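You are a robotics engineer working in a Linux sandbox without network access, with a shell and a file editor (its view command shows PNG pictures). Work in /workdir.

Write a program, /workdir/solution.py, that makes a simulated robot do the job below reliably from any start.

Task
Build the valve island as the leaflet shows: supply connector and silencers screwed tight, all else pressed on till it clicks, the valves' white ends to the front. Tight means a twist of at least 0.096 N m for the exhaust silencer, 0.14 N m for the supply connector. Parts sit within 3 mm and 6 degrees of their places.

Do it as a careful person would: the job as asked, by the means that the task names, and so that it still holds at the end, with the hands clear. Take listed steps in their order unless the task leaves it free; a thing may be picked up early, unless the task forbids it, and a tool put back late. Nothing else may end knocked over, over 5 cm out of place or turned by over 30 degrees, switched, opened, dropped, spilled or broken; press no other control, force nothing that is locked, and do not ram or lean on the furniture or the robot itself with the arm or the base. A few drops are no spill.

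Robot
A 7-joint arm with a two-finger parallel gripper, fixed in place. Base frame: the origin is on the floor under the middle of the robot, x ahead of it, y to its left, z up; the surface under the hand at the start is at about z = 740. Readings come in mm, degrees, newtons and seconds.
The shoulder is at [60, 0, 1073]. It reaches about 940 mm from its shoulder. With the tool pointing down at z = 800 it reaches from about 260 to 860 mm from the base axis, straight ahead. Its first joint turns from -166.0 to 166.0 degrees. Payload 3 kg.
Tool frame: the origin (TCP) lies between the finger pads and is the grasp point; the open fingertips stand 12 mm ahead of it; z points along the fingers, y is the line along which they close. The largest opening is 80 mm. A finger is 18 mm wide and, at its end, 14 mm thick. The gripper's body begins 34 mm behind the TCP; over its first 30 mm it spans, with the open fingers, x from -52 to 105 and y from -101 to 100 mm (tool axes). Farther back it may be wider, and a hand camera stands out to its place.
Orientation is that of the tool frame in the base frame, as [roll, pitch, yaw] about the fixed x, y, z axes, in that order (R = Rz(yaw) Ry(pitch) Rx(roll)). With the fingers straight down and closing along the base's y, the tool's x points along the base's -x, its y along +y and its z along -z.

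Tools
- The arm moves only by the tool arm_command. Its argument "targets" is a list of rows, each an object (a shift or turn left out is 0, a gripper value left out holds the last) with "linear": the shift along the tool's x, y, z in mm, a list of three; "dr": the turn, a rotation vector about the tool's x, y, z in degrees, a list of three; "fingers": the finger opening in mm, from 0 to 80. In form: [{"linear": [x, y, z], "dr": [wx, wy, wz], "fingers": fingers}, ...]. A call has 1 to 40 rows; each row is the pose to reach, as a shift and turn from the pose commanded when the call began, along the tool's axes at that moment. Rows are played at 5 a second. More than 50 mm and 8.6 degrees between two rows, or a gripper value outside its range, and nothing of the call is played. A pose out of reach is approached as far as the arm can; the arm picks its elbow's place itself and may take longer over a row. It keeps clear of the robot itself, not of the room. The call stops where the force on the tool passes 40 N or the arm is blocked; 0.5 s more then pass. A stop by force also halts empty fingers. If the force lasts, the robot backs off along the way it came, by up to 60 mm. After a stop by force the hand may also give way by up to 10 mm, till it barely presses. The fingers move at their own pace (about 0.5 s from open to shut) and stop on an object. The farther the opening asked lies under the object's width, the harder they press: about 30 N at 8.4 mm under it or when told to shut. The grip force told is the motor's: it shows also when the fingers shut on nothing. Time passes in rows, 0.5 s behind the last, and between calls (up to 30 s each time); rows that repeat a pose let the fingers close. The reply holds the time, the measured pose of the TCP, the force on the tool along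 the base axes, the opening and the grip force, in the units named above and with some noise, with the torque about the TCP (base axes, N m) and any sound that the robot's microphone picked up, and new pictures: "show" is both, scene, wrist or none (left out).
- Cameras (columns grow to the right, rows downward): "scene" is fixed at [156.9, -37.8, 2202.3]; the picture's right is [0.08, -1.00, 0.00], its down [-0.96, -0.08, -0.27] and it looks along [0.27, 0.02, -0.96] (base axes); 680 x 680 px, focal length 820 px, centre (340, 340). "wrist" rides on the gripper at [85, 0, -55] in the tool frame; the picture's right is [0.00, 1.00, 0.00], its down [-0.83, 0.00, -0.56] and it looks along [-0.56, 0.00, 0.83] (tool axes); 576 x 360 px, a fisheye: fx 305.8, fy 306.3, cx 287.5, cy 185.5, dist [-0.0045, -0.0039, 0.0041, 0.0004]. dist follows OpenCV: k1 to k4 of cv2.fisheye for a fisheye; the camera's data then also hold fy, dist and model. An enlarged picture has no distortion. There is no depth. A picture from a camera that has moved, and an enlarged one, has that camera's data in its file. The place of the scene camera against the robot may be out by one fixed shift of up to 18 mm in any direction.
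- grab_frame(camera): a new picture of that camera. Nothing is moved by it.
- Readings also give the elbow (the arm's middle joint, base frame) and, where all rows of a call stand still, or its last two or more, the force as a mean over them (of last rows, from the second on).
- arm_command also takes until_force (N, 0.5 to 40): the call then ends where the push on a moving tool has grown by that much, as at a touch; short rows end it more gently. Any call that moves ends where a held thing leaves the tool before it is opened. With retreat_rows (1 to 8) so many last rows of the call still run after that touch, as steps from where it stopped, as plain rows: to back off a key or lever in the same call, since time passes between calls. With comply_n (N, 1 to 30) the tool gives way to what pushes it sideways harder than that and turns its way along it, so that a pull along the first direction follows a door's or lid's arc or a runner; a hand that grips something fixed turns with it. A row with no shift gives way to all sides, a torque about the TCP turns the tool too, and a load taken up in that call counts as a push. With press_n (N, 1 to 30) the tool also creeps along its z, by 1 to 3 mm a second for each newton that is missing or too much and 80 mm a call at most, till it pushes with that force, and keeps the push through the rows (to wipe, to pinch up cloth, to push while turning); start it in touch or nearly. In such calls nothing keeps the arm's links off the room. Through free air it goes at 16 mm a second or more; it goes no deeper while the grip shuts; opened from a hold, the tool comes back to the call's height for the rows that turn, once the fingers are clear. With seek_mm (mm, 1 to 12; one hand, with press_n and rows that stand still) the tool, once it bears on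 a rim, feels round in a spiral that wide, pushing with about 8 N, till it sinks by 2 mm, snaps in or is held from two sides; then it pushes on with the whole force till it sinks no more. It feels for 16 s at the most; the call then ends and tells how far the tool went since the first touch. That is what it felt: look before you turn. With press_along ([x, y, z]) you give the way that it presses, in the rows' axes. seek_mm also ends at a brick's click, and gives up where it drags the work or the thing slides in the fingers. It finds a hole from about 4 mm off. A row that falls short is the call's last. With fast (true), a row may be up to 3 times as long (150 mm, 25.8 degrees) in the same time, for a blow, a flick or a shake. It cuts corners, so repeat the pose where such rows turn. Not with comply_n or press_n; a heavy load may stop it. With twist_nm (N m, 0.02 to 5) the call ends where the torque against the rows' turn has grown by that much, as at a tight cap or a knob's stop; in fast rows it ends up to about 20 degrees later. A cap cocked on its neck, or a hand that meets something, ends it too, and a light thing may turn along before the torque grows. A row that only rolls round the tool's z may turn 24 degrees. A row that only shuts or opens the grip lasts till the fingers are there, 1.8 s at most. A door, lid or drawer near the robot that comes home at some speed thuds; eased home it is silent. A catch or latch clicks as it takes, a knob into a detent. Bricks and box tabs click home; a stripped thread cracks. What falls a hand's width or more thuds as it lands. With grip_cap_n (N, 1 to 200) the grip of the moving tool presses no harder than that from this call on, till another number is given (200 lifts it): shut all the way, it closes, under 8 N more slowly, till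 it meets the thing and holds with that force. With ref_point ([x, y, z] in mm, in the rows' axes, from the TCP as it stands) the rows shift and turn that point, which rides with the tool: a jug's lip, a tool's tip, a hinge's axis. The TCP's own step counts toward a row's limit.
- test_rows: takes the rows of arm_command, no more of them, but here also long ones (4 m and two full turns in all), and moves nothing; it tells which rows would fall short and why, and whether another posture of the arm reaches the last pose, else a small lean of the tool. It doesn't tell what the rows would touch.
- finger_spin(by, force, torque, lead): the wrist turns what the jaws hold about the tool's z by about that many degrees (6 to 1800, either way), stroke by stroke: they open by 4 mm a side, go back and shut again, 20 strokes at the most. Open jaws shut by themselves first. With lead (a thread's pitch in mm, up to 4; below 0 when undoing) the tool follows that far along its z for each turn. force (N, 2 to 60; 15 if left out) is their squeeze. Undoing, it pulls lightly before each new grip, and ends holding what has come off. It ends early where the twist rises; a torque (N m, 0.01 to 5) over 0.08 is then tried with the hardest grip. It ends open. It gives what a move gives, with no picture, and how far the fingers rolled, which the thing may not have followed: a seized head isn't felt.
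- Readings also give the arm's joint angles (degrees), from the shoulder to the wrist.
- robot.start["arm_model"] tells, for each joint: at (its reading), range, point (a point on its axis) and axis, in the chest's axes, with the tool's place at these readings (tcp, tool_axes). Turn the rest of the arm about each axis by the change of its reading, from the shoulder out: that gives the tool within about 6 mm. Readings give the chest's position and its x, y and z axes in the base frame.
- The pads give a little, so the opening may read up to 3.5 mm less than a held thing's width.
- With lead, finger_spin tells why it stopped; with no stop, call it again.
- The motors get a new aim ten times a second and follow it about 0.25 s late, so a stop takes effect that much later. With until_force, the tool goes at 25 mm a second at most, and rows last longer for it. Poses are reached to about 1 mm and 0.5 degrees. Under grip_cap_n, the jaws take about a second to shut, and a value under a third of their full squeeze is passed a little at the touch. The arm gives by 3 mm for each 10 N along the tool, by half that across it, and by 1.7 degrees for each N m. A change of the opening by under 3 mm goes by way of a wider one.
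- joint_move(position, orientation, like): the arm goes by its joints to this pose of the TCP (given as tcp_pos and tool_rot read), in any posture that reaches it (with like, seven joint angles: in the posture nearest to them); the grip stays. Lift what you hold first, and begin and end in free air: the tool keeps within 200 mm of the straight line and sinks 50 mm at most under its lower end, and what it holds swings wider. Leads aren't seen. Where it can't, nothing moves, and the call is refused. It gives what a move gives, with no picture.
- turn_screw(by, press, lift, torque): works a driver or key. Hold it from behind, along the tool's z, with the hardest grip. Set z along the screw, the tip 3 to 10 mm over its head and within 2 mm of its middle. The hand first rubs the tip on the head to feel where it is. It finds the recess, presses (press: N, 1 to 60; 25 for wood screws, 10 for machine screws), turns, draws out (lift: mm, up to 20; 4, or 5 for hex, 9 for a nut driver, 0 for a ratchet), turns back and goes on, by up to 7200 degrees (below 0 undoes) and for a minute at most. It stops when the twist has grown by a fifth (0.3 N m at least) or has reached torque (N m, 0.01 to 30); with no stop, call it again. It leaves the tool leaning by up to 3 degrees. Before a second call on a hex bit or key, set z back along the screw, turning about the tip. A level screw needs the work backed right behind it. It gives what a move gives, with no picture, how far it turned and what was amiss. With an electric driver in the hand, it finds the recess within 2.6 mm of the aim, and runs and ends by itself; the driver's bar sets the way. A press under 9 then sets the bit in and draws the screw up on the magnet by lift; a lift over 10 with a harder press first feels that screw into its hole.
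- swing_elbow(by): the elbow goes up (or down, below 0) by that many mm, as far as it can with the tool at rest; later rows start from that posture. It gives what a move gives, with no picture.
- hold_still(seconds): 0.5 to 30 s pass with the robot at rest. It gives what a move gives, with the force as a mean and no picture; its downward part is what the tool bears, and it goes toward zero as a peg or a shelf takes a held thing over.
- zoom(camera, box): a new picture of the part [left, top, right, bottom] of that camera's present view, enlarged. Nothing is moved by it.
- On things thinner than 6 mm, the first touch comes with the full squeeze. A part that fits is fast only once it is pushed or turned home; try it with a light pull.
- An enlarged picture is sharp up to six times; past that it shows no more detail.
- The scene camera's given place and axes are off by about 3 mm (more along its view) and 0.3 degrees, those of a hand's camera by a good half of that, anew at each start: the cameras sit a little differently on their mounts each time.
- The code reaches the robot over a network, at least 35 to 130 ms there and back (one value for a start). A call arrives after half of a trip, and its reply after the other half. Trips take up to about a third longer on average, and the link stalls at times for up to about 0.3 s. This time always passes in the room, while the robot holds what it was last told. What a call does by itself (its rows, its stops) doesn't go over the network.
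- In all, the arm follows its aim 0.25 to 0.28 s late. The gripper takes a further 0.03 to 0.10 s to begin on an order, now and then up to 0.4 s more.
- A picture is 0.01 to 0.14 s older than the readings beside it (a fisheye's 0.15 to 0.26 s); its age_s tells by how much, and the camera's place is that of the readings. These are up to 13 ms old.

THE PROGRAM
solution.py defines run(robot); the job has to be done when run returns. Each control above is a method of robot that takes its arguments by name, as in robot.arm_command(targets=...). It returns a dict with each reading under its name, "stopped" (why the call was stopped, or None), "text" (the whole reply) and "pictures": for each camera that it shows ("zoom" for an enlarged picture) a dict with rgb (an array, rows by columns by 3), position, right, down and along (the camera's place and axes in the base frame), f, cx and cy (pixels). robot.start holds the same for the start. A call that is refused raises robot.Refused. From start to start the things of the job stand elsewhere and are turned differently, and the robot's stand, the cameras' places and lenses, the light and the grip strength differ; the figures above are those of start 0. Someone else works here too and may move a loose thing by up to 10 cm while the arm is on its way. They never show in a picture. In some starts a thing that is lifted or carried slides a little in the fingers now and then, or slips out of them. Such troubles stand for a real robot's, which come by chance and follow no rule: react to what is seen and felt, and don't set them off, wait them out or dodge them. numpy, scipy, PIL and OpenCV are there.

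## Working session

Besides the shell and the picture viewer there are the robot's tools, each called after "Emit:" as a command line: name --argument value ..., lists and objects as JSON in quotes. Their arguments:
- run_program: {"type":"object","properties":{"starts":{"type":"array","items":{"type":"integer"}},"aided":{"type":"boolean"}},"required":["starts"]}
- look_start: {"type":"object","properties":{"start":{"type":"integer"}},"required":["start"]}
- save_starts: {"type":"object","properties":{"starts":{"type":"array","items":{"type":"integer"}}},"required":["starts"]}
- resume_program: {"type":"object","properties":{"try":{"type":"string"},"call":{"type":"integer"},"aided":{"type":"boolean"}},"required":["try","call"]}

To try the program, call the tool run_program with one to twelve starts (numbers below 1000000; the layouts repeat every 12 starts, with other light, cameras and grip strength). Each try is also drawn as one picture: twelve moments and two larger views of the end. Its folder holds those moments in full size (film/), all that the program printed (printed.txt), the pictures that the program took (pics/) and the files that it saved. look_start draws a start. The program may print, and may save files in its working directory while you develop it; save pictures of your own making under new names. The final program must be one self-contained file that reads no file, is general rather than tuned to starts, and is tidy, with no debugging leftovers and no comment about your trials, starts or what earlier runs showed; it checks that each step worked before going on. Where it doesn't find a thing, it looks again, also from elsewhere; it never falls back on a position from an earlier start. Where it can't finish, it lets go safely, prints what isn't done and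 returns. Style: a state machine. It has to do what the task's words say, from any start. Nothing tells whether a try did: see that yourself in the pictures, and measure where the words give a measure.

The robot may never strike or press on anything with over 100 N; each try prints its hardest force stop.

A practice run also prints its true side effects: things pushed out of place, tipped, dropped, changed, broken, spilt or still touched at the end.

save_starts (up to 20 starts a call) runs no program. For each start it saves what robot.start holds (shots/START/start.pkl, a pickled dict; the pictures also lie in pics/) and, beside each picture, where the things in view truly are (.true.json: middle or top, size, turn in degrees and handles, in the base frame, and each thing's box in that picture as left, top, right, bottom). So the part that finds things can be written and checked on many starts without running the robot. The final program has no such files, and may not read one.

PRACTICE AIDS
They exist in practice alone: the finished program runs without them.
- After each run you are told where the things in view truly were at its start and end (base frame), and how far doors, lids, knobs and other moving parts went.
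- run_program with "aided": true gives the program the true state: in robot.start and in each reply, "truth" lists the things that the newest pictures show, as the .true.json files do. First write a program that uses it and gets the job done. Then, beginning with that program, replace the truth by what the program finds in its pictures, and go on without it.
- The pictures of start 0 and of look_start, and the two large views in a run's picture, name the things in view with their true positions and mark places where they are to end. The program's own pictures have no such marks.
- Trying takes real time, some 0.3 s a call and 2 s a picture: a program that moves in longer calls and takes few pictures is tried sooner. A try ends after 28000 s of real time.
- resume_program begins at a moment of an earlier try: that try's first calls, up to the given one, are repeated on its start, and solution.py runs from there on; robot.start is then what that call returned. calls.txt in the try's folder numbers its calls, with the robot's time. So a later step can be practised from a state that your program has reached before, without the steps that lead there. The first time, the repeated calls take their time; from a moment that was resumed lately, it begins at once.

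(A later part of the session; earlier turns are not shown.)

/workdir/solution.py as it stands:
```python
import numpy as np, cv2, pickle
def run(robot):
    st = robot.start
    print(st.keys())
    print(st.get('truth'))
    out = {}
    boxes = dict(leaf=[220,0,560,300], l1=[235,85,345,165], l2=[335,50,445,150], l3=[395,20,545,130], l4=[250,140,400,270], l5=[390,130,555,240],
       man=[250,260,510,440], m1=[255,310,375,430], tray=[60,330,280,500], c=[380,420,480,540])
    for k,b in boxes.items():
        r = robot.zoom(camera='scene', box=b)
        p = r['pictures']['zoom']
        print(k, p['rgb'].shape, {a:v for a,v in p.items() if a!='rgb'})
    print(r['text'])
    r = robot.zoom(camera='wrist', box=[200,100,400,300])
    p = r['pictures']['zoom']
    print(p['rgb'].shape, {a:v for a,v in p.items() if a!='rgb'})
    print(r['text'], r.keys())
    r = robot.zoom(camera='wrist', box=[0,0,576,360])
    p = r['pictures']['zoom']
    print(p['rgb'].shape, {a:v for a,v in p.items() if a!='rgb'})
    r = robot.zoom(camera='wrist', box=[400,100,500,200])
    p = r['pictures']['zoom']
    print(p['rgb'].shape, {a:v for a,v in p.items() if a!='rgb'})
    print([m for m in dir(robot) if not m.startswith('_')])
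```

Emit:
run_program --starts '[4]' --aided true

```text
start 4: the program ran to its end; ended at 2 s after 13 calls; force stops 0; side effects: none; picture: runs/003_start4/film.png
truly, at the start (base frame, mm): double valve middle [569.0, 340.0, 764.0], turned -90.0 degrees; single valve middle [569.0, 382.0, 761.0], turned 90.0 degrees; blanking cover middle [498.0, 209.0, 749.0], turned 27.0 degrees; single valve middle [562.0, 208.0, 763.0], turned -16.0 degrees; double valve middle [562.0, 274.0, 764.0], turned 73.0 degrees; solenoid coil middle [377.0, 33.0, 757.0], turned -55.0 degrees; hose fitting middle [675.0, -232.0, 755.0], turned -179.0 degrees; solenoid coil middle [432.0, 307.0, 757.0], turned 60.0 degrees; hose fitting middle [675.0, -98.0, 755.0], turned -179.0 degrees; solenoid coil middle [756.0, 159.0, 757.0], turned 131.0 degrees; hose fitting middle [453.0, 14.0, 755.0], turned -56.0 degrees; solenoid coil middle [695.0, 358.0, 757.0], turned -105.0 degrees; hose fitting middle [386.0, -174.0, 755.0], turned -88.0 degrees; exhaust silencer middle [613.0, -238.0, 771.0], turned -90.0 degrees; exhaust silencer middle [613.0, -298.0, 771.0], turned -90.0 degrees; supply connector middle [735.0, -399.0, 760.0], turned -43.0 degrees
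truly, at the end (base frame, mm): double valve middle [569.0, 340.0, 764.0], turned -90.0 degrees; single valve middle [569.0, 382.0, 761.0], turned 90.0 degrees; blanking cover middle [498.0, 209.0, 749.0], turned 27.0 degrees; single valve middle [562.0, 208.0, 763.0], turned -16.0 degrees; double valve middle [562.0, 274.0, 764.0], turned 73.0 degrees; solenoid coil middle [377.0, 33.0, 757.0], turned -55.0 degrees; hose fitting middle [675.0, -232.0, 755.0], turned -179.0 degrees; solenoid coil middle [432.0, 307.0, 757.0], turned 60.0 degrees; hose fitting middle [675.0, -98.0, 755.0], turned -179.0 degrees; solenoid coil middle [756.0, 159.0, 757.0], turned 131.0 degrees; hose fitting middle [453.0, 14.0, 755.0], turned -56.0 degrees; solenoid coil middle [695.0, 358.0, 757.0], turned -105.0 degrees; hose fitting middle [386.0, -174.0, 755.0], turned -88.0 degrees; exhaust silencer middle [613.0, -238.0, 771.0], turned -90.0 degrees; exhaust silencer middle [613.0, -298.0, 771.0], turned -90.0 degrees; supply connector middle [735.0, -399.0, 760.0], turned -43.0 degrees
0, 680, 3) {'position': array([ 131.5,  198.7, 1803.5]), 'right': array([-0.301 , -0.9536,  0.    ]), 'down': array([-0.8583,  0.2709, -0.4358]), 'along': array([ 0.4156, -0.1312, -0.9001]), 'f': 3936.2, 'cx': 408.0, 'cy': 952.0, 'age_s': 0.114}
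l5 (680, 680, 3) {'position': array([ 131.5,  198.7, 1803.5]), 'right': array([-0.301 , -0.9536,  0.    ]), 'down': array([-0.8583,  0.2709, -0.4358]), 'along': array([ 0.4156, -0.1312, -0.9001]), 'f': 3578.4, 'cx': -206.1, 'cy': 978.8, 'age_s': 0.118}
man (680, 680, 3) {'position': array([ 131.5,  198.7, 1803.5]), 'right': array([-0.301 , -0.9536,  0.    ]), 'down': array([-0.8583,  0.2709, -0.4358]), 'along': array([ 0.4156, -0.1312, -0.9001]), 'f': 2270.9, 'cx': 235.4, 'cy': 313.8, 'age_s': 0.112}
m1 (680, 680, 3) {'position': array([ 131.5,  198.7, 1803.5]), 'right': array([-0.301 , -0.9536,  0.    ]), 'down': array([-0.8583,  0.2709, -0.4358]), 'along': array([ 0.4156, -0.1312, -0.9001]), 'f': 4920.3, 'cx': 481.7, 'cy': 170.0, 'age_s': 0.116}
tray (680, 680, 3) {'position': array([ 131.5,  198.7, 1803.5]), 'right': array([-0.301 , -0.9536,  0.    ]), 'down': array([-0.8583,  0.2709, -0.4358]), 'along': array([ 0.4156, -0.1312, -0.9001]), 'f': 2683.8, 'cx': 865.5, 'cy': 108.2, 'age_s': 0.123}
c (680, 680, 3) {'position': array([ 131.5,  198.7, 1803.5]), 'right': array([-0.301 , -0.9536,  0.    ]), 'down': array([-0.8583,  0.2709, -0.4358]), 'along': array([ 0.4156, -0.1312, -0.9001]), 'f': 4920.3, 'cx': -170.0, 'cy': -453.3, 'age_s': 0.14}
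5.67 times; it has an f, cx and cy of its own
(576, 576, 3) {'position': array([ 339.9, -149.5, 1050.9]), 'right': array([ 2.e-04,  1.e+00, -4.e-04]), 'down': array([0.8261, 0.    , 0.5635]), 'along': array([ 5.635e-01, -4.000e-04, -8.261e-01]), 'f': 804.3, 'cx': 248.8, 'cy': 242.9, 'age_s': 0.162}
2.63 times; it has an f, cx and cy of its own dict_keys(['stopped', 'text', '2.63 times; it has an f, cx and cy of its own', 'truth', 'pictures'])
(576, 576, 3) {'position': array([ 339.9, -149.6, 1050.9]), 'right': array([ 3.e-04,  1.e+00, -4.e-04]), 'down': array([ 8.262e-01, -1.000e-04,  5.635e-01]), 'along': array([ 5.635e-01, -4.000e-04, -8.262e-01]), 'f': 134.3, 'cx': 287.8, 'cy': 287.8, 'age_s': 0.169}
(576, 576, 3) {'position': array([ 339.9, -149.5, 1050.9]), 'right': array([ 2.e-04,  1.e+00, -4.e-04]), 'down': array([0.8262, 0.    , 0.5635]), 'along': array([ 5.635e-01, -4.000e-04, -8.262e-01]), 'f': 1199.3, 'cx': -463.2, 'cy': 462.2, 'age_s': 0.176}
['Refused', 'start']
```

```bash
cd /workdir; ls -R runs/003_start4 | head -60; cat runs/003_start4/calls.txt; head -c 1500 runs/003_start4/printed.txt; python3 -c "
import cv2,glob,numpy as np
f=sorted(glob.glob('runs/003_start4/pics/*zoom*.png'))
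im=[cv2.imread(x) for x in f[:10]]
cv2.imwrite('v/a.png',np.vstack([np.hstack(im[0:3]),np.hstack(im[3:6])]))
cv2.imwrite('v/b.png',np.vstack([np.hstack(im[6:8]),np.hstack(im[8:10])]))
"
```

```text
runs/003_start4:
calls.txt
film
film.png
pics
printed.txt
solution.py

runs/003_start4/film:
00_0s.png
01_0s.png
02_0s.png
03_0s.png
04_0s.png
05_0s.png
06_2s.png
07_2s.png
08_2s.png
09_2s.png
10_2s.png
11_2s.png

runs/003_start4/pics:
000_scene.json
000_scene.png
000_wrist.json
000_wrist.png
001_zoom.json
001_zoom.png
002_zoom.json
002_zoom.png
003_zoom.json
003_zoom.png
004_zoom.json
004_zoom.png
005_zoom.json
005_zoom.png
006_zoom.json
006_zoom.png
007_zoom.json
007_zoom.png
008_zoom.json
008_zoom.png
009_zoom.json
009_zoom.png
010_zoom.json
010_zoom.png
011_zoom.json
011_zoom.png
012_zoom.json
012_zoom.png
013_zoom.json
013_zoom.png
1 0.1 s zoom
2 0.3 s zoom
3 0.4 s zoom
4 0.6 s zoom
5 0.7 s zoom
6 0.9 s zoom
7 1.1 s zoom
8 1.2 s zoom
9 1.4 s zoom
10 1.5 s zoom
11 1.7 s zoom
12 1.8 s zoom
13 2.0 s zoom
dict_keys(['stopped', 'text', 'time_s', 'tcp_pos', 'tool_rot', 'wrist_force', 'torque', 'finger_gap', 'grasp_force', 'joint angles', 'elbow', 'chest position', 'chest axes', 'truth', 'pictures', 'arm_model'])
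[{'name': 'double valve', 'centre': [569.0, 340.0, 764.0], 'size': [18.0, 48.0, 38.0], 'yaw': -90.0, 'tilt': 0, 'foot_top_z': [745.0, 783.0]}, {'name': 'single valve', 'centre': [569.0, 382.0, 761.0], 'size': [18.0, 48.0, 32.0], 'yaw': 90.0, 'tilt': 0, 'foot_top_z': [745.0, 777.0]}, {'name': 'blanking cover', 'centre': [498.0, 209.0, 749.0], 'size': [18.0, 48.0, 18.0], 'yaw': 27.0, 'tilt': 0, 'foot_top_z': [740.0, 758.0]}, {'name': 'single valve', 'centre': [562.0, 208.0, 763.0], 'size': [18.0, 48.0, 32.0], 'yaw': -16.0, 'tilt': 4, 'foot_top_z': [745.0, 780.0]}, {'name': 'double valve', 'centre': [562.0, 274.0, 764.0], 'size': [18.0, 48.0, 38.0], 'yaw': 73.0, 'tilt': 0, 'foot_top_z': [745.0, 783.0]}, {'name': 'solenoid coil', 'centre': [377.0, 33.0, 757.0], 'size': [18.0, 24.0, 34.0], 'yaw': -55.0, 'tilt': 0, 'foot_top_z': [740.0, 774.0]}, {'name': 'hose fitting', 'centre': [675.0, -232.0, 755.0], 'size': [14.0, 14.0, 31.0], 'yaw': -179.0, 'tilt': 0, 'foot_top_z': [740.0, 771.0]}, {'name': 'solenoid coil', 'centre': [432.0, 307.0, 757.0], 'size': [18.0, 24.0, 34.0], 'yaw': 60.0, 'tilt': 0, 'foot_top_z': [740.0, 774.0]}, {'name': 'hose fitting', 'centre': [675.0, -98.0, 755.0], 'size': [14.0, 14.0, 31.0], 'yaw': -179.0, 'tilt': 0, 'foot_top_z': [740.0, 771.0]}, {'name': '
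```

View /workdir/v/a.png

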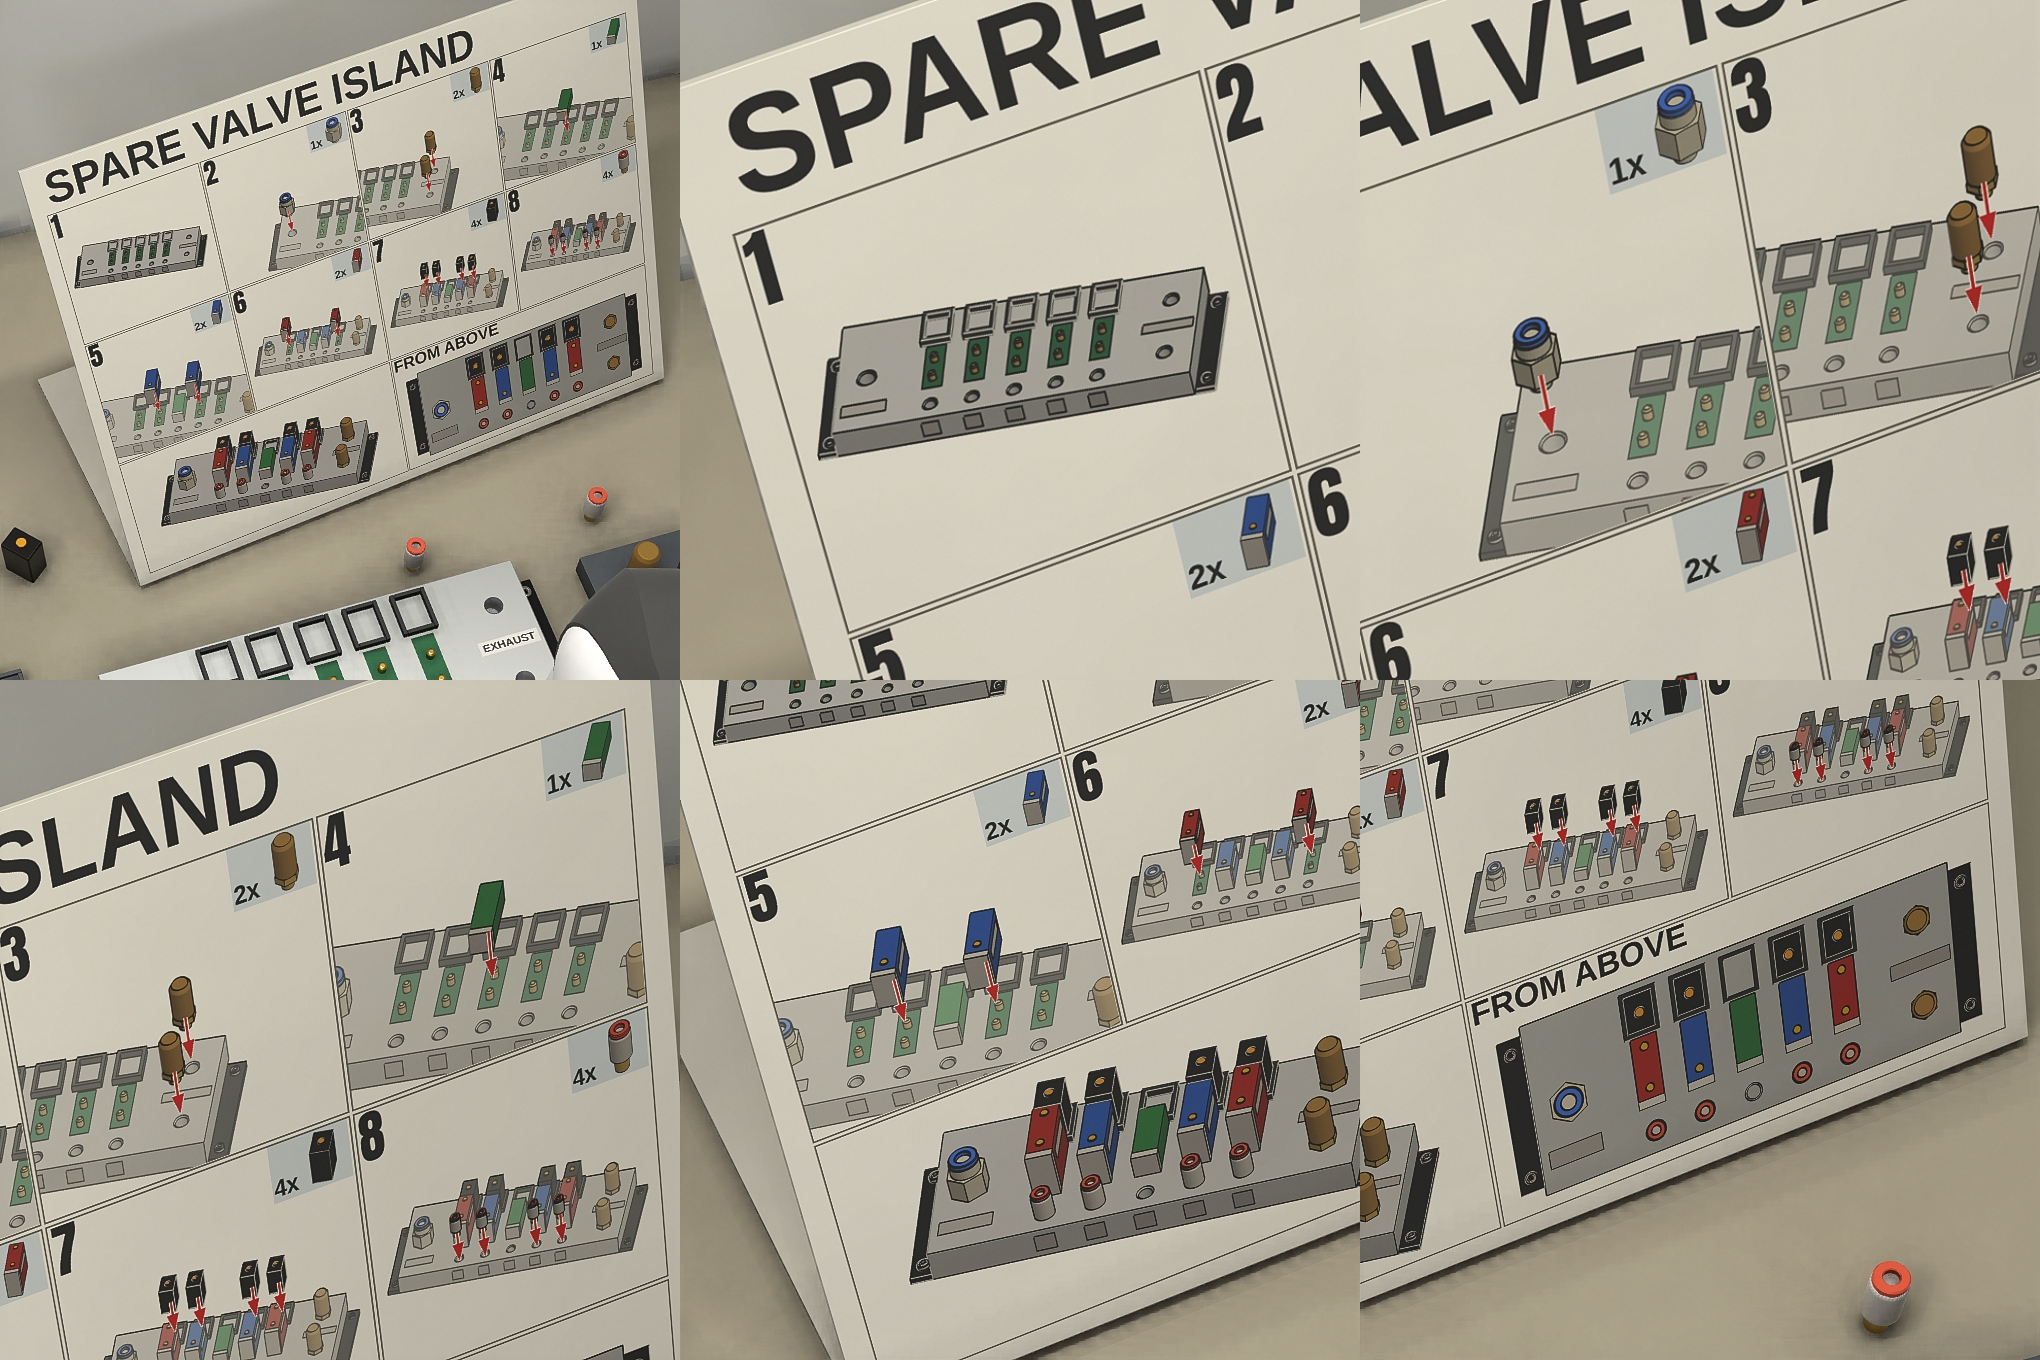

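View /workdir/v/b.png

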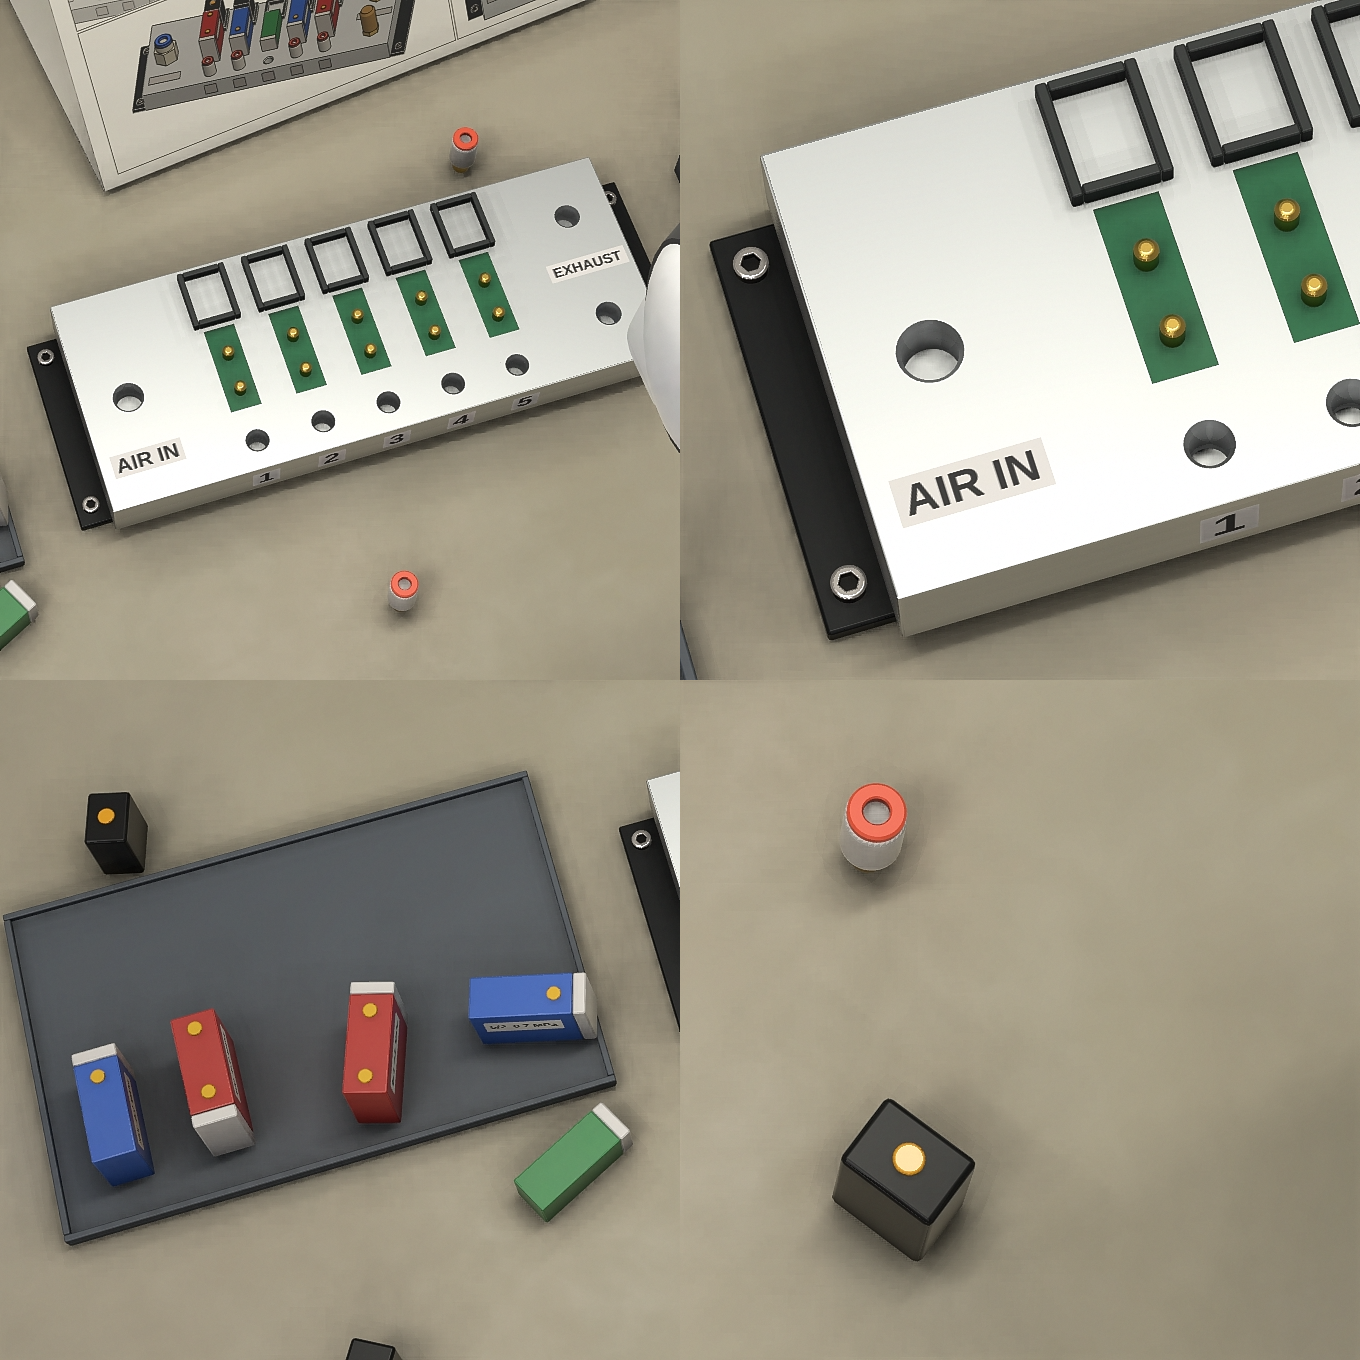

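```bash
cd /workdir; cat > dev/lib0.py <<'EOF'
import numpy as np, cv2, pickle, time, math
from scipy.spatial.transform import Rotation as Rot
R0 = np.diag([-1.0, 1.0, -1.0])
def rz(d): return Rot.from_euler('z', d, degrees=True).as_matrix()
def ry(d): return Rot.from_euler('y', d, degrees=True).as_matrix()
def rx(d): return Rot.from_euler('x', d, degrees=True).as_matrix()
def down(h, lean=0): return rz(h) @ R0 @ ry(lean)
class Arm:
    def __init__(s, robot):
        s.r = robot; s.take(robot.start); s.shots = []; s.t0=time.time()
    def take(s, rep):
        s.rep = rep
        if 'tcp_pos' in rep:
            s.p = np.array(rep['tcp_pos'], float)
            s.R = Rot.from_euler('xyz', rep['tool_rot'], degrees=True).as_matrix()
            s.q = rep.get('joint angles')
        return rep
    def rows(s, p, R, step=45., turn=8., n=1):
        d = s.R.T @ (np.array(p, float) - s.p)
        w = Rot.from_matrix(s.R.T @ R).as_rotvec(degrees=True)
        n = max(n, int(np.ceil(max(np.linalg.norm(d)/step, np.linalg.norm(w)/turn))))
        return [dict(linear=(d*k/n).tolist(), dr=(w*k/n).tolist()) for k in range(1, n+1)]
    def go(s, p, R=None, fingers=None, hold=1, step=45., **kw):
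        R = s.R if R is None else R
        rows = s.rows(p, R, step)
        rows += [dict(rows[-1]) for _ in range(hold)]
        if fingers is not None:
            for r in rows: r['fingers'] = fingers
        rep = s.take(s.r.arm_command(targets=rows, **kw))
        return rep
    def fine(s, p, R=None):
        R = s.R if R is None else R
        for k in range(3):
            s.go(p, R)
            e = np.linalg.norm(s.p-p); a = np.degrees(Rot.from_matrix(s.R.T@R).magnitude())
            if e < .25 and a < .2: break
    def grip(s, w, n=3, **kw):
        return s.take(s.r.arm_command(targets=[dict(fingers=w)]*n, **kw))
    def say(s, tag=''):
        r = s.rep
        extra = {k: v for k, v in r.items() if k not in ('pictures','text','truth','tcp_pos','tool_rot','wrist_force','torque','finger_gap','grasp_force','joint angles','elbow','chest position','chest axes','arm_model','time_s','stopped')}
        print(tag, 't', r.get('time_s'), 'p', r.get('tcp_pos'), r.get('tool_rot'), 'F', r.get('wrist_force'), 'T', r.get('torque'), 'gap', r.get('finger_gap'), r.get('grasp_force'), 'stop', r.get('stopped'), extra)
    def zoom(s, box, tag='', cam='wrist'):
        rep = s.r.zoom(camera=cam, box=[int(b) for b in box])
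        pic = rep['pictures']['zoom']
        s.shots.append(dict(tag=tag, pic=pic, p=s.p.copy(), R=s.R.copy(), truth=rep.get('truth'), gap=s.rep.get('finger_gap'), cam=cam))
        return pic
    def frame(s, cam='wrist', tag=''):
        rep = s.r.grab_frame(camera=cam)
        pic = rep['pictures'][cam]
        s.shots.append(dict(tag=tag, pic=pic, p=s.p.copy(), R=s.R.copy(), truth=rep.get('truth'), gap=s.rep.get('finger_gap'), cam=cam))
        return pic
    def zoom_at(s, P, rad, tag=''):
        c = s.p + s.R @ np.array([85,0,-55.])
        A = np.array([[0,1,0],[-.827,0,-.562],[-.562,0,.827]]) @ s.R.T
        v = A @ (np.array(P)-c); d = np.linalg.norm(v)
        th = np.arccos(v[2]/d); u = v[:2]/max(1e-9,np.linalg.norm(v[:2]))*th*306 + [287.5,185.5]
        h = max(40, 306*rad/d)
        return s.zoom([max(0,u[0]-h),max(0,u[1]-h),min(576,u[0]+h),min(360,u[1]+h)], tag)
    def save(s):
        pickle.dump(s.shots, open('shots.pkl','wb'))
EOF
cat > dev/e1.py <<'EOF'
def run(robot):
    a = Arm(robot)
    M = np.array([585., -12, 765])
    a.go([480,-20,980], down(0)); a.say()
    print(a.rep['text'])
    a.go([480,-20,980], down(0)); a.say()
    a.zoom([0,0,576,360],'full')
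    a.frame()
    for h in (0, 90, -90):
        for dy in (-100, 0, 100):
            a.go(M+[-10,dy,110], down(h), hold=2); a.say('view')
            a.zoom([288-150,185-150,288+150,185+150], 'man')
    print('real', time.time()-a.t0)
    T = robot.start['truth']
    seen=set()
    for t in T:
        n=t['name']
        if n in seen and n!='supply connector': continue
        seen.add(n)
        c=np.array(t['centre'])
        a.go([a.p[0],a.p[1],900], hold=0)
        for h,dz in ((0,70),(60,50)):
            a.go([c[0],c[1],900], down(h), hold=0)
            a.go(c+[0,0,dz], down(h), hold=2); a.say(n)
            a.zoom_at(c, 36, n)
    a.go([a.p[0],a.p[1],950])
    a.zoom([100,170,476,360],'fingers')
    a.grip(18); a.say()
    a.zoom([200,200,376,360],'fingers')
    a.frame()
    print('real', time.time()-a.t0)
    a.save()
EOF
cat dev/lib0.py dev/e1.py > solution.py
```

```text
(no output)
```

Emit:
run_program --starts '[4]' --aided true

```text
start 4: the program ran to its end; ended at 93 s after 76 calls; force stops 0; side effects: none; picture: runs/004_start4/film.png
truly, at the start (base frame, mm): double valve middle [569.0, 340.0, 764.0], turned -90.0 degrees; single valve middle [569.0, 382.0, 761.0], turned 90.0 degrees; blanking cover middle [498.0, 209.0, 749.0], turned 27.0 degrees; single valve middle [562.0, 208.0, 763.0], turned -16.0 degrees; double valve middle [562.0, 274.0, 764.0], turned 73.0 degrees; solenoid coil middle [377.0, 33.0, 757.0], turned -55.0 degrees; hose fitting middle [675.0, -232.0, 755.0], turned -179.0 degrees; solenoid coil middle [432.0, 307.0, 757.0], turned 60.0 degrees; hose fitting middle [675.0, -98.0, 755.0], turned -179.0 degrees; solenoid coil middle [756.0, 159.0, 757.0], turned 131.0 degrees; hose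 fitting middle [453.0, 14.0, 755.0], turned -56.0 degrees; solenoid coil middle [695.0, 358.0, 757.0], turned -105.0 degrees; hose fitting middle [386.0, -174.0, 755.0], turned -88.0 degrees; exhaust silencer middle [613.0, -238.0, 771.0], turned -90.0 degrees; exhaust silencer middle [613.0, -298.0, 771.0], turned -90.0 degrees; supply connector middle [735.0, -399.0, 760.0], turned -43.0 degrees
truly, at the end (base frame, mm): double valve middle [569.0, 340.0, 764.0], turned -90.0 degrees; single valve middle [569.0, 382.0, 761.0], turned 90.0 degrees; blanking cover middle [498.0, 209.0, 749.0], turned 27.0 degrees; single valve middle [562.0, 208.0, 763.0], turned -16.0 degrees; double valve middle [562.0, 274.0, 764.0], turned 73.0 degrees; solenoid coil middle [377.0, 33.0, 757.0], turned -55.0 degrees; hose fitting middle [675.0, -232.0, 755.0], turned -179.0 degrees; solenoid coil middle [432.0, 307.0, 757.0], turned 60.0 degrees; hose fitting middle [675.0, -98.0, 755.0], turned -179.0 degrees; solenoid coil middle [756.0, 159.0, 757.0], turned 131.0 degrees; hose fitting middle [453.0, 14.0, 755.0], turned -56.0 degrees; solenoid coil middle [695.0, 358.0, 757.0], turned -105.0 degrees; hose fitting middle [386.0, -174.0, 755.0], turned -88.0 degrees; exhaust silencer middle [613.0, -238.0, 771.0], turned -90.0 degrees; exhaust silencer middle [613.0, -298.0, 771.0], turned -90.0 degrees; supply connector middle [735.0, -399.0, 760.0], turned -43.0 degrees
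 819.9] [179.9, -0.1, -179.9] F [-0.1, 0.4, 0.0] T [-0.02, 0.02, 0.03] gap 79.8 0.1 stop None {'mean force': [0.24, 0.21, -0.78], "joints allow a turn about the tool's z of": [140.0, -280.0]}
blanking cover t 52.6 p [498.3, 209.3, 799.2] [179.9, -0.2, -120.5] F [0.8, 0.4, -0.1] T [0.04, 0.02, 0.04] gap 79.8 0.1 stop None {'mean force': [0.28, 0.21, -0.5], "joints allow a turn about the tool's z of": [200.0, -220.0]}
solenoid coil t 57.8 p [377.4, 34.0, 826.7] [-179.8, -0.4, 179.9] F [-0.2, 0.6, 0.7] T [0.01, -0.02, 0.02] gap 79.8 0.1 stop None {'mean force': [0.3, 0.06, -0.29], "joints allow a turn about the tool's z of": [110.0, -220.0]}
solenoid coil t 61.9 p [376.9, 33.4, 807.3] [179.8, -0.3, -120.3] F [-0.6, 0.0, 0.5] T [-0.01, -0.01, -0.02] gap 79.8 0.1 stop None {'mean force': [0.54, 0.09, -0.42], "joints allow a turn about the tool's z of": [220.0, -160.0]}
hose fitting t 67.2 p [676.2, -231.7, 824.0] [180.0, 0.2, 179.8] F [0.3, 0.5, -0.5] T [-0.02, -0.01, -0.03] gap 79.8 0.1 stop None {'mean force': [0.25, -0.05, -0.5], "joints allow a turn about the tool's z of": [170.0, -220.0]}
hose fitting t 71.3 p [674.6, -231.7, 804.5] [179.9, 0.1, -120.0] F [0.0, 0.0, 0.3] T [-0.01, 0.03, 0.02] gap 79.8 0.1 stop None {'mean force': [0.16, 0.15, -0.4], "joints allow a turn about the tool's z of": [230.0, -160.0]}
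exhaust silencer t 76.3 p [613.6, -238.0, 840.3] [-179.9, 0.1, -179.6] F [-0.2, -0.4, 0.0] T [0.0, 0.0, -0.03] gap 79.8 0.1 stop None {'mean force': [0.53, -0.06, -0.32], "joints allow a turn about the tool's z of": [180.0, -220.0]}
exhaust silencer t 80.2 p [611.8, -238.4, 821.2] [-179.9, 0.2, -120.2] F [0.1, -0.6, 0.3] T [0.01, 0.0, 0.01] gap 79.8 0.1 stop None {'mean force': [0.14, -0.22, -0.08], "joints allow a turn about the tool's z of": [240.0, -160.0]}
supply connector t 85.2 p [735.2, -397.6, 829.3] [180.0, 0.0, 179.9] F [-0.2, -0.7, 0.9] T [0.04, 0.01, -0.01] gap 79.8 0.2 stop None {'mean force': [0.48, 0.01, -0.5], "joints allow a turn about the tool's z of": [160.0, -190.0]}
supply connector t 89.3 p [735.1, -398.4, 809.7] [179.7, 0.1, -120.3] F [-0.2, -0.1, -0.1] T [0.01, -0.01, 0.02] gap 79.8 0.0 stop None {'mean force': [0.13, -0.29, -0.56], "joints allow a turn about the tool's z of": [220.0, -130.0]}
 t 92.9 p [734.7, -399.1, 950.1] [179.7, 0.1, -120.3] F [0.3, 0.3, -0.1] T [0.01, 0.0, 0.01] gap 18.3 0.0 stop None {'mean force': [0.01, 0.27, 0.02], "joints allow a turn about the tool's z of": [220.0, -120.0]}
real 127.96712732315063
```

```bash
cd /workdir; ls runs; cat runs/004*/printed.txt | cut -c1-220; ls runs/004*
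```

```text
002_start4
003_start4
004_start4
 t 1.6 p [479.2, -20.8, 980.4] [-180.0, -0.1, 180.0] F [-0.1, -0.1, 0.4] T [0.01, 0.0, 0.03] gap 79.8 0.2 stop None {"joints allow a turn about the tool's z of": [120.0, -250.0]}
time_s: 1.6
tcp_pos: [479.2, -20.8, 980.4]
tool_rot: [-180.0, -0.1, 180.0]
wrist_force: [-0.1, -0.1, 0.4]
torque: [0.01, 0.0, 0.03]
finger_gap: 79.8
grasp_force: 0.2
joint angles: [8.5, -14.6, -11.5, 149.2, -4.1, 45.3, 0.2]
elbow: [61.1, -15.0, 1400.1]
joints allow a turn about the tool's z of: [120.0, -250.0]
chest position: [0.0, -0.2, 1073.0]
chest axes: [[1.0, 0.0001, 0.0], [-0.0001, 1.0, 0.0], [0.0, 0.0, 1.0]]
 t 2.7 p [480.3, -20.1, 980.1] [-180.0, 0.0, 180.0] F [-0.1, 0.6, -0.3] T [0.04, 0.0, 0.03] gap 79.8 0.0 stop None {"joints allow a turn about the tool's z of": [120.0, -250.0]}
view t 4.9 p [575.2, -112.2, 874.1] [-180.0, 0.0, 180.0] F [0.7, -0.8, -0.7] T [0.02, -0.01, 0.0] gap 79.8 0.1 stop None {'mean force': [0.71, -0.36, -0.41], "joints allow a turn about the tool's z of": [170.0, -200.0]}
view t 6.7 p [574.7, -11.5, 875.4] [-180.0, 0.0, 180.0] F [0.0, 0.4, -0.7] T [-0.03, 0.0, 0.0] gap 79.8 0.0 stop None {'mean force': [0.1, 0.62, 0.27], "joints allow a turn about the tool's z of": [160.0, -210.0]}
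view t 8.5 p [575.7, 88.6, 875.0] [-180.0, 0.0, 180.0] F [-0.2, -0.1, 0.2] T [-0.01, 0.0, -0.01] gap 79.8 0.1 stop None {'mean force': [0.01, 0.14, 0.2], "joints allow a turn about the tool's z of": [150.0, -260.0]}
view t 12.1 p [574.9, -113.3, 875.3] [-180.0, 0.2, -89.8] F [-0.8, -0.3, -0.3] T [-0.03, 0.02, 0.01] gap 79.8 0.0 stop None {'mean force': [0.05, -0.17, 0.13], "joints allow a turn about the tool's z of": [260.0, -110.0]
view t 13.9 p [575.3, -10.6, 874.6] [-179.9, -0.1, -90.1] F [0.0, 0.7, -0.4] T [0.0, 0.01, 0.0] gap 79.8 0.1 stop None {'mean force': [-0.1, 0.75, -0.25], "joints allow a turn about the tool's z of": [250.0, -160.0]}
view t 15.7 p [574.3, 88.0, 874.8] [-179.9, -0.1, -90.1] F [0.5, -0.4, 1.0] T [0.0, -0.02, 0.0] gap 79.8 0.1 stop None {'mean force': [0.31, 0.57, 0.01], "joints allow a turn about the tool's z of": [240.0, -170.0]}
view t 21.4 p [576.5, -111.9, 875.1] [-179.9, 0.2, 89.8] F [-0.7, -0.6, -0.1] T [0.0, 0.03, -0.01] gap 79.8 0.0 stop None {'mean force': [-0.22, -0.19, -0.02], "joints allow a turn about the tool's z of": [80.0, -290.0]}
view t 23.2 p [574.7, -12.8, 875.6] [180.0, -0.3, 90.2] F [0.7, 1.0, 0.0] T [0.0, 0.01, -0.02] gap 79.8 0.0 stop None {'mean force': [0.02, 0.61, -0.29], "joints allow a turn about the tool's z of": [70.0, -300.0]}
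view t 25.1 p [575.1, 88.5, 874.9] [-180.0, 0.0, 90.0] F [0.0, 0.1, 0.4] T [0.01, 0.01, -0.02] gap 79.8 0.0 stop None {'mean force': [0.05, 0.71, 0.26], "joints allow a turn about the tool's z of": [60.0, -350.0]}
real 34.3474862575531
double valve t 30.6 p [569.3, 341.0, 834.4] [179.6, 0.1, 179.8] F [0.5, -0.7, -0.4] T [-0.03, -0.01, -0.01] gap 79.8 0.2 stop None {'mean force': [0.34, 0.2, -0.36], "joints allow a turn about the tool's z of": [120.0, -
double valve t 34.5 p [568.7, 339.2, 813.6] [-179.9, -0.1, -120.4] F [-0.2, -0.1, 0.4] T [-0.01, -0.03, 0.0] gap 79.8 0.2 stop None {'mean force': [0.6, 0.26, -0.79], "joints allow a turn about the tool's z of": [180.0, 
single valve t 39.5 p [569.5, 382.3, 831.2] [179.9, -0.1, -179.9] F [0.4, -0.6, -0.1] T [-0.02, 0.0, 0.0] gap 79.8 0.1 stop None {'mean force': [0.38, 0.17, -0.57], "joints allow a turn about the tool's z of": [110.0, -2
single valve t 43.4 p [568.3, 381.1, 811.4] [179.9, -0.1, -120.1] F [0.0, -0.9, -0.5] T [-0.05, -0.02, 0.01] gap 79.8 0.0 stop None {'mean force': [0.75, 0.22, -0.58], "joints allow a turn about the tool's z of": [170.0,
blanking cover t 48.6 p [497.7, 209.2, 819.9] [179.9, -0.1, -179.9] F [-0.1, 0.4, 0.0] T [-0.02, 0.02, 0.03] gap 79.8 0.1 stop None {'mean force': [0.24, 0.21, -0.78], "joints allow a turn about the tool's z of": [140.0,
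blanking cover t 52.6 p [498.3, 209.3, 799.2] [179.9, -0.2, -120.5] F [0.8, 0.4, -0.1] T [0.04, 0.02, 0.04] gap 79.8 0.1 stop None {'mean force': [0.28, 0.21, -0.5], "joints allow a turn about the tool's z of": [200.0, -
solenoid coil t 57.8 p [377.4, 34.0, 826.7] [-179.8, -0.4, 179.9] F [-0.2, 0.6, 0.7] T [0.01, -0.02, 0.02] gap 79.8 0.1 stop None {'mean force': [0.3, 0.06, -0.29], "joints allow a turn about the tool's z of": [110.0, -2
solenoid coil t 61.9 p [376.9, 33.4, 807.3] [179.8, -0.3, -120.3] F [-0.6, 0.0, 0.5] T [-0.01, -0.01, -0.02] gap 79.8 0.1 stop None {'mean force': [0.54, 0.09, -0.42], "joints allow a turn about the tool's z of": [220.0,
hose fitting t 67.2 p [676.2, -231.7, 824.0] [180.0, 0.2, 179.8] F [0.3, 0.5, -0.5] T [-0.02, -0.01, -0.03] gap 79.8 0.1 stop None {'mean force': [0.25, -0.05, -0.5], "joints allow a turn about the tool's z of": [170.0, 
hose fitting t 71.3 p [674.6, -231.7, 804.5] [179.9, 0.1, -120.0] F [0.0, 0.0, 0.3] T [-0.01, 0.03, 0.02] gap 79.8 0.1 stop None {'mean force': [0.16, 0.15, -0.4], "joints allow a turn about the tool's z of": [230.0, -16
exhaust silencer t 76.3 p [613.6, -238.0, 840.3] [-179.9, 0.1, -179.6] F [-0.2, -0.4, 0.0] T [0.0, 0.0, -0.03] gap 79.8 0.1 stop None {'mean force': [0.53, -0.06, -0.32], "joints allow a turn about the tool's z of": [180
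exhaust silencer t 80.2 p [611.8, -238.4, 821.2] [-179.9, 0.2, -120.2] F [0.1, -0.6, 0.3] T [0.01, 0.0, 0.01] gap 79.8 0.1 stop None {'mean force': [0.14, -0.22, -0.08], "joints allow a turn about the tool's z of": [240.
supply connector t 85.2 p [735.2, -397.6, 829.3] [180.0, 0.0, 179.9] F [-0.2, -0.7, 0.9] T [0.04, 0.01, -0.01] gap 79.8 0.2 stop None {'mean force': [0.48, 0.01, -0.5], "joints allow a turn about the tool's z of": [160.0
supply connector t 89.3 p [735.1, -398.4, 809.7] [179.7, 0.1, -120.3] F [-0.2, -0.1, -0.1] T [0.01, -0.01, 0.02] gap 79.8 0.0 stop None {'mean force': [0.13, -0.29, -0.56], "joints allow a turn about the tool's z of": [2
 t 92.9 p [734.7, -399.1, 950.1] [179.7, 0.1, -120.3] F [0.3, 0.3, -0.1] T [0.01, 0.0, 0.01] gap 18.3 0.0 stop None {'mean force': [0.01, 0.27, 0.02], "joints allow a turn about the tool's z of": [220.0, -120.0]}
real 127.96712732315063
calls.txt
film
film.png
pics
printed.txt
shots.pkl
solution.py
```

```bash
cd /workdir; cat > dev/mont.py <<'EOF'
import sys,pickle,cv2,numpy as np
def mont(ims,cols,size=None):
    ims=[cv2.resize(i,(size,int(size*i.shape[0]/i.shape[1])),interpolation=cv2.INTER_AREA) if size else i for i in ims]
    h=max(i.shape[0] for i in ims); w=max(i.shape[1] for i in ims)
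    rows=(len(ims)+cols-1)//cols
    out=np.zeros((rows*h,cols*w,3),np.uint8)
    for k,i in enumerate(ims): out[k//cols*h:k//cols*h+i.shape[0],k%cols*w:k%cols*w+i.shape[1]]=i
    return out
if __name__=='__main__':
    S=pickle.load(open(sys.argv[1],'rb'))
    idx=eval(sys.argv[2]); cols=int(sys.argv[3]); size=int(sys.argv[5]) if len(sys.argv)>5 else None
    ims=[]
    for i in idx:
        im=S[i]['pic']['rgb'][:,:,::-1].copy(); cv2.putText(im,f"{i} {S[i]['tag']}",(4,18),0,.6,(0,255,255),1); ims.append(im)
    cv2.imwrite(sys.argv[4],mont(ims,cols,size))
EOF
python3 dev/mont.py runs/004_start4/shots.pkl "[0,1,2,3,4,6,9,23,24]" 3 v/a.png; python3 dev/mont.py runs/004_start4/shots.pkl "range(11,23)" 4 v/b.png 500
```

```text
(no output)
```

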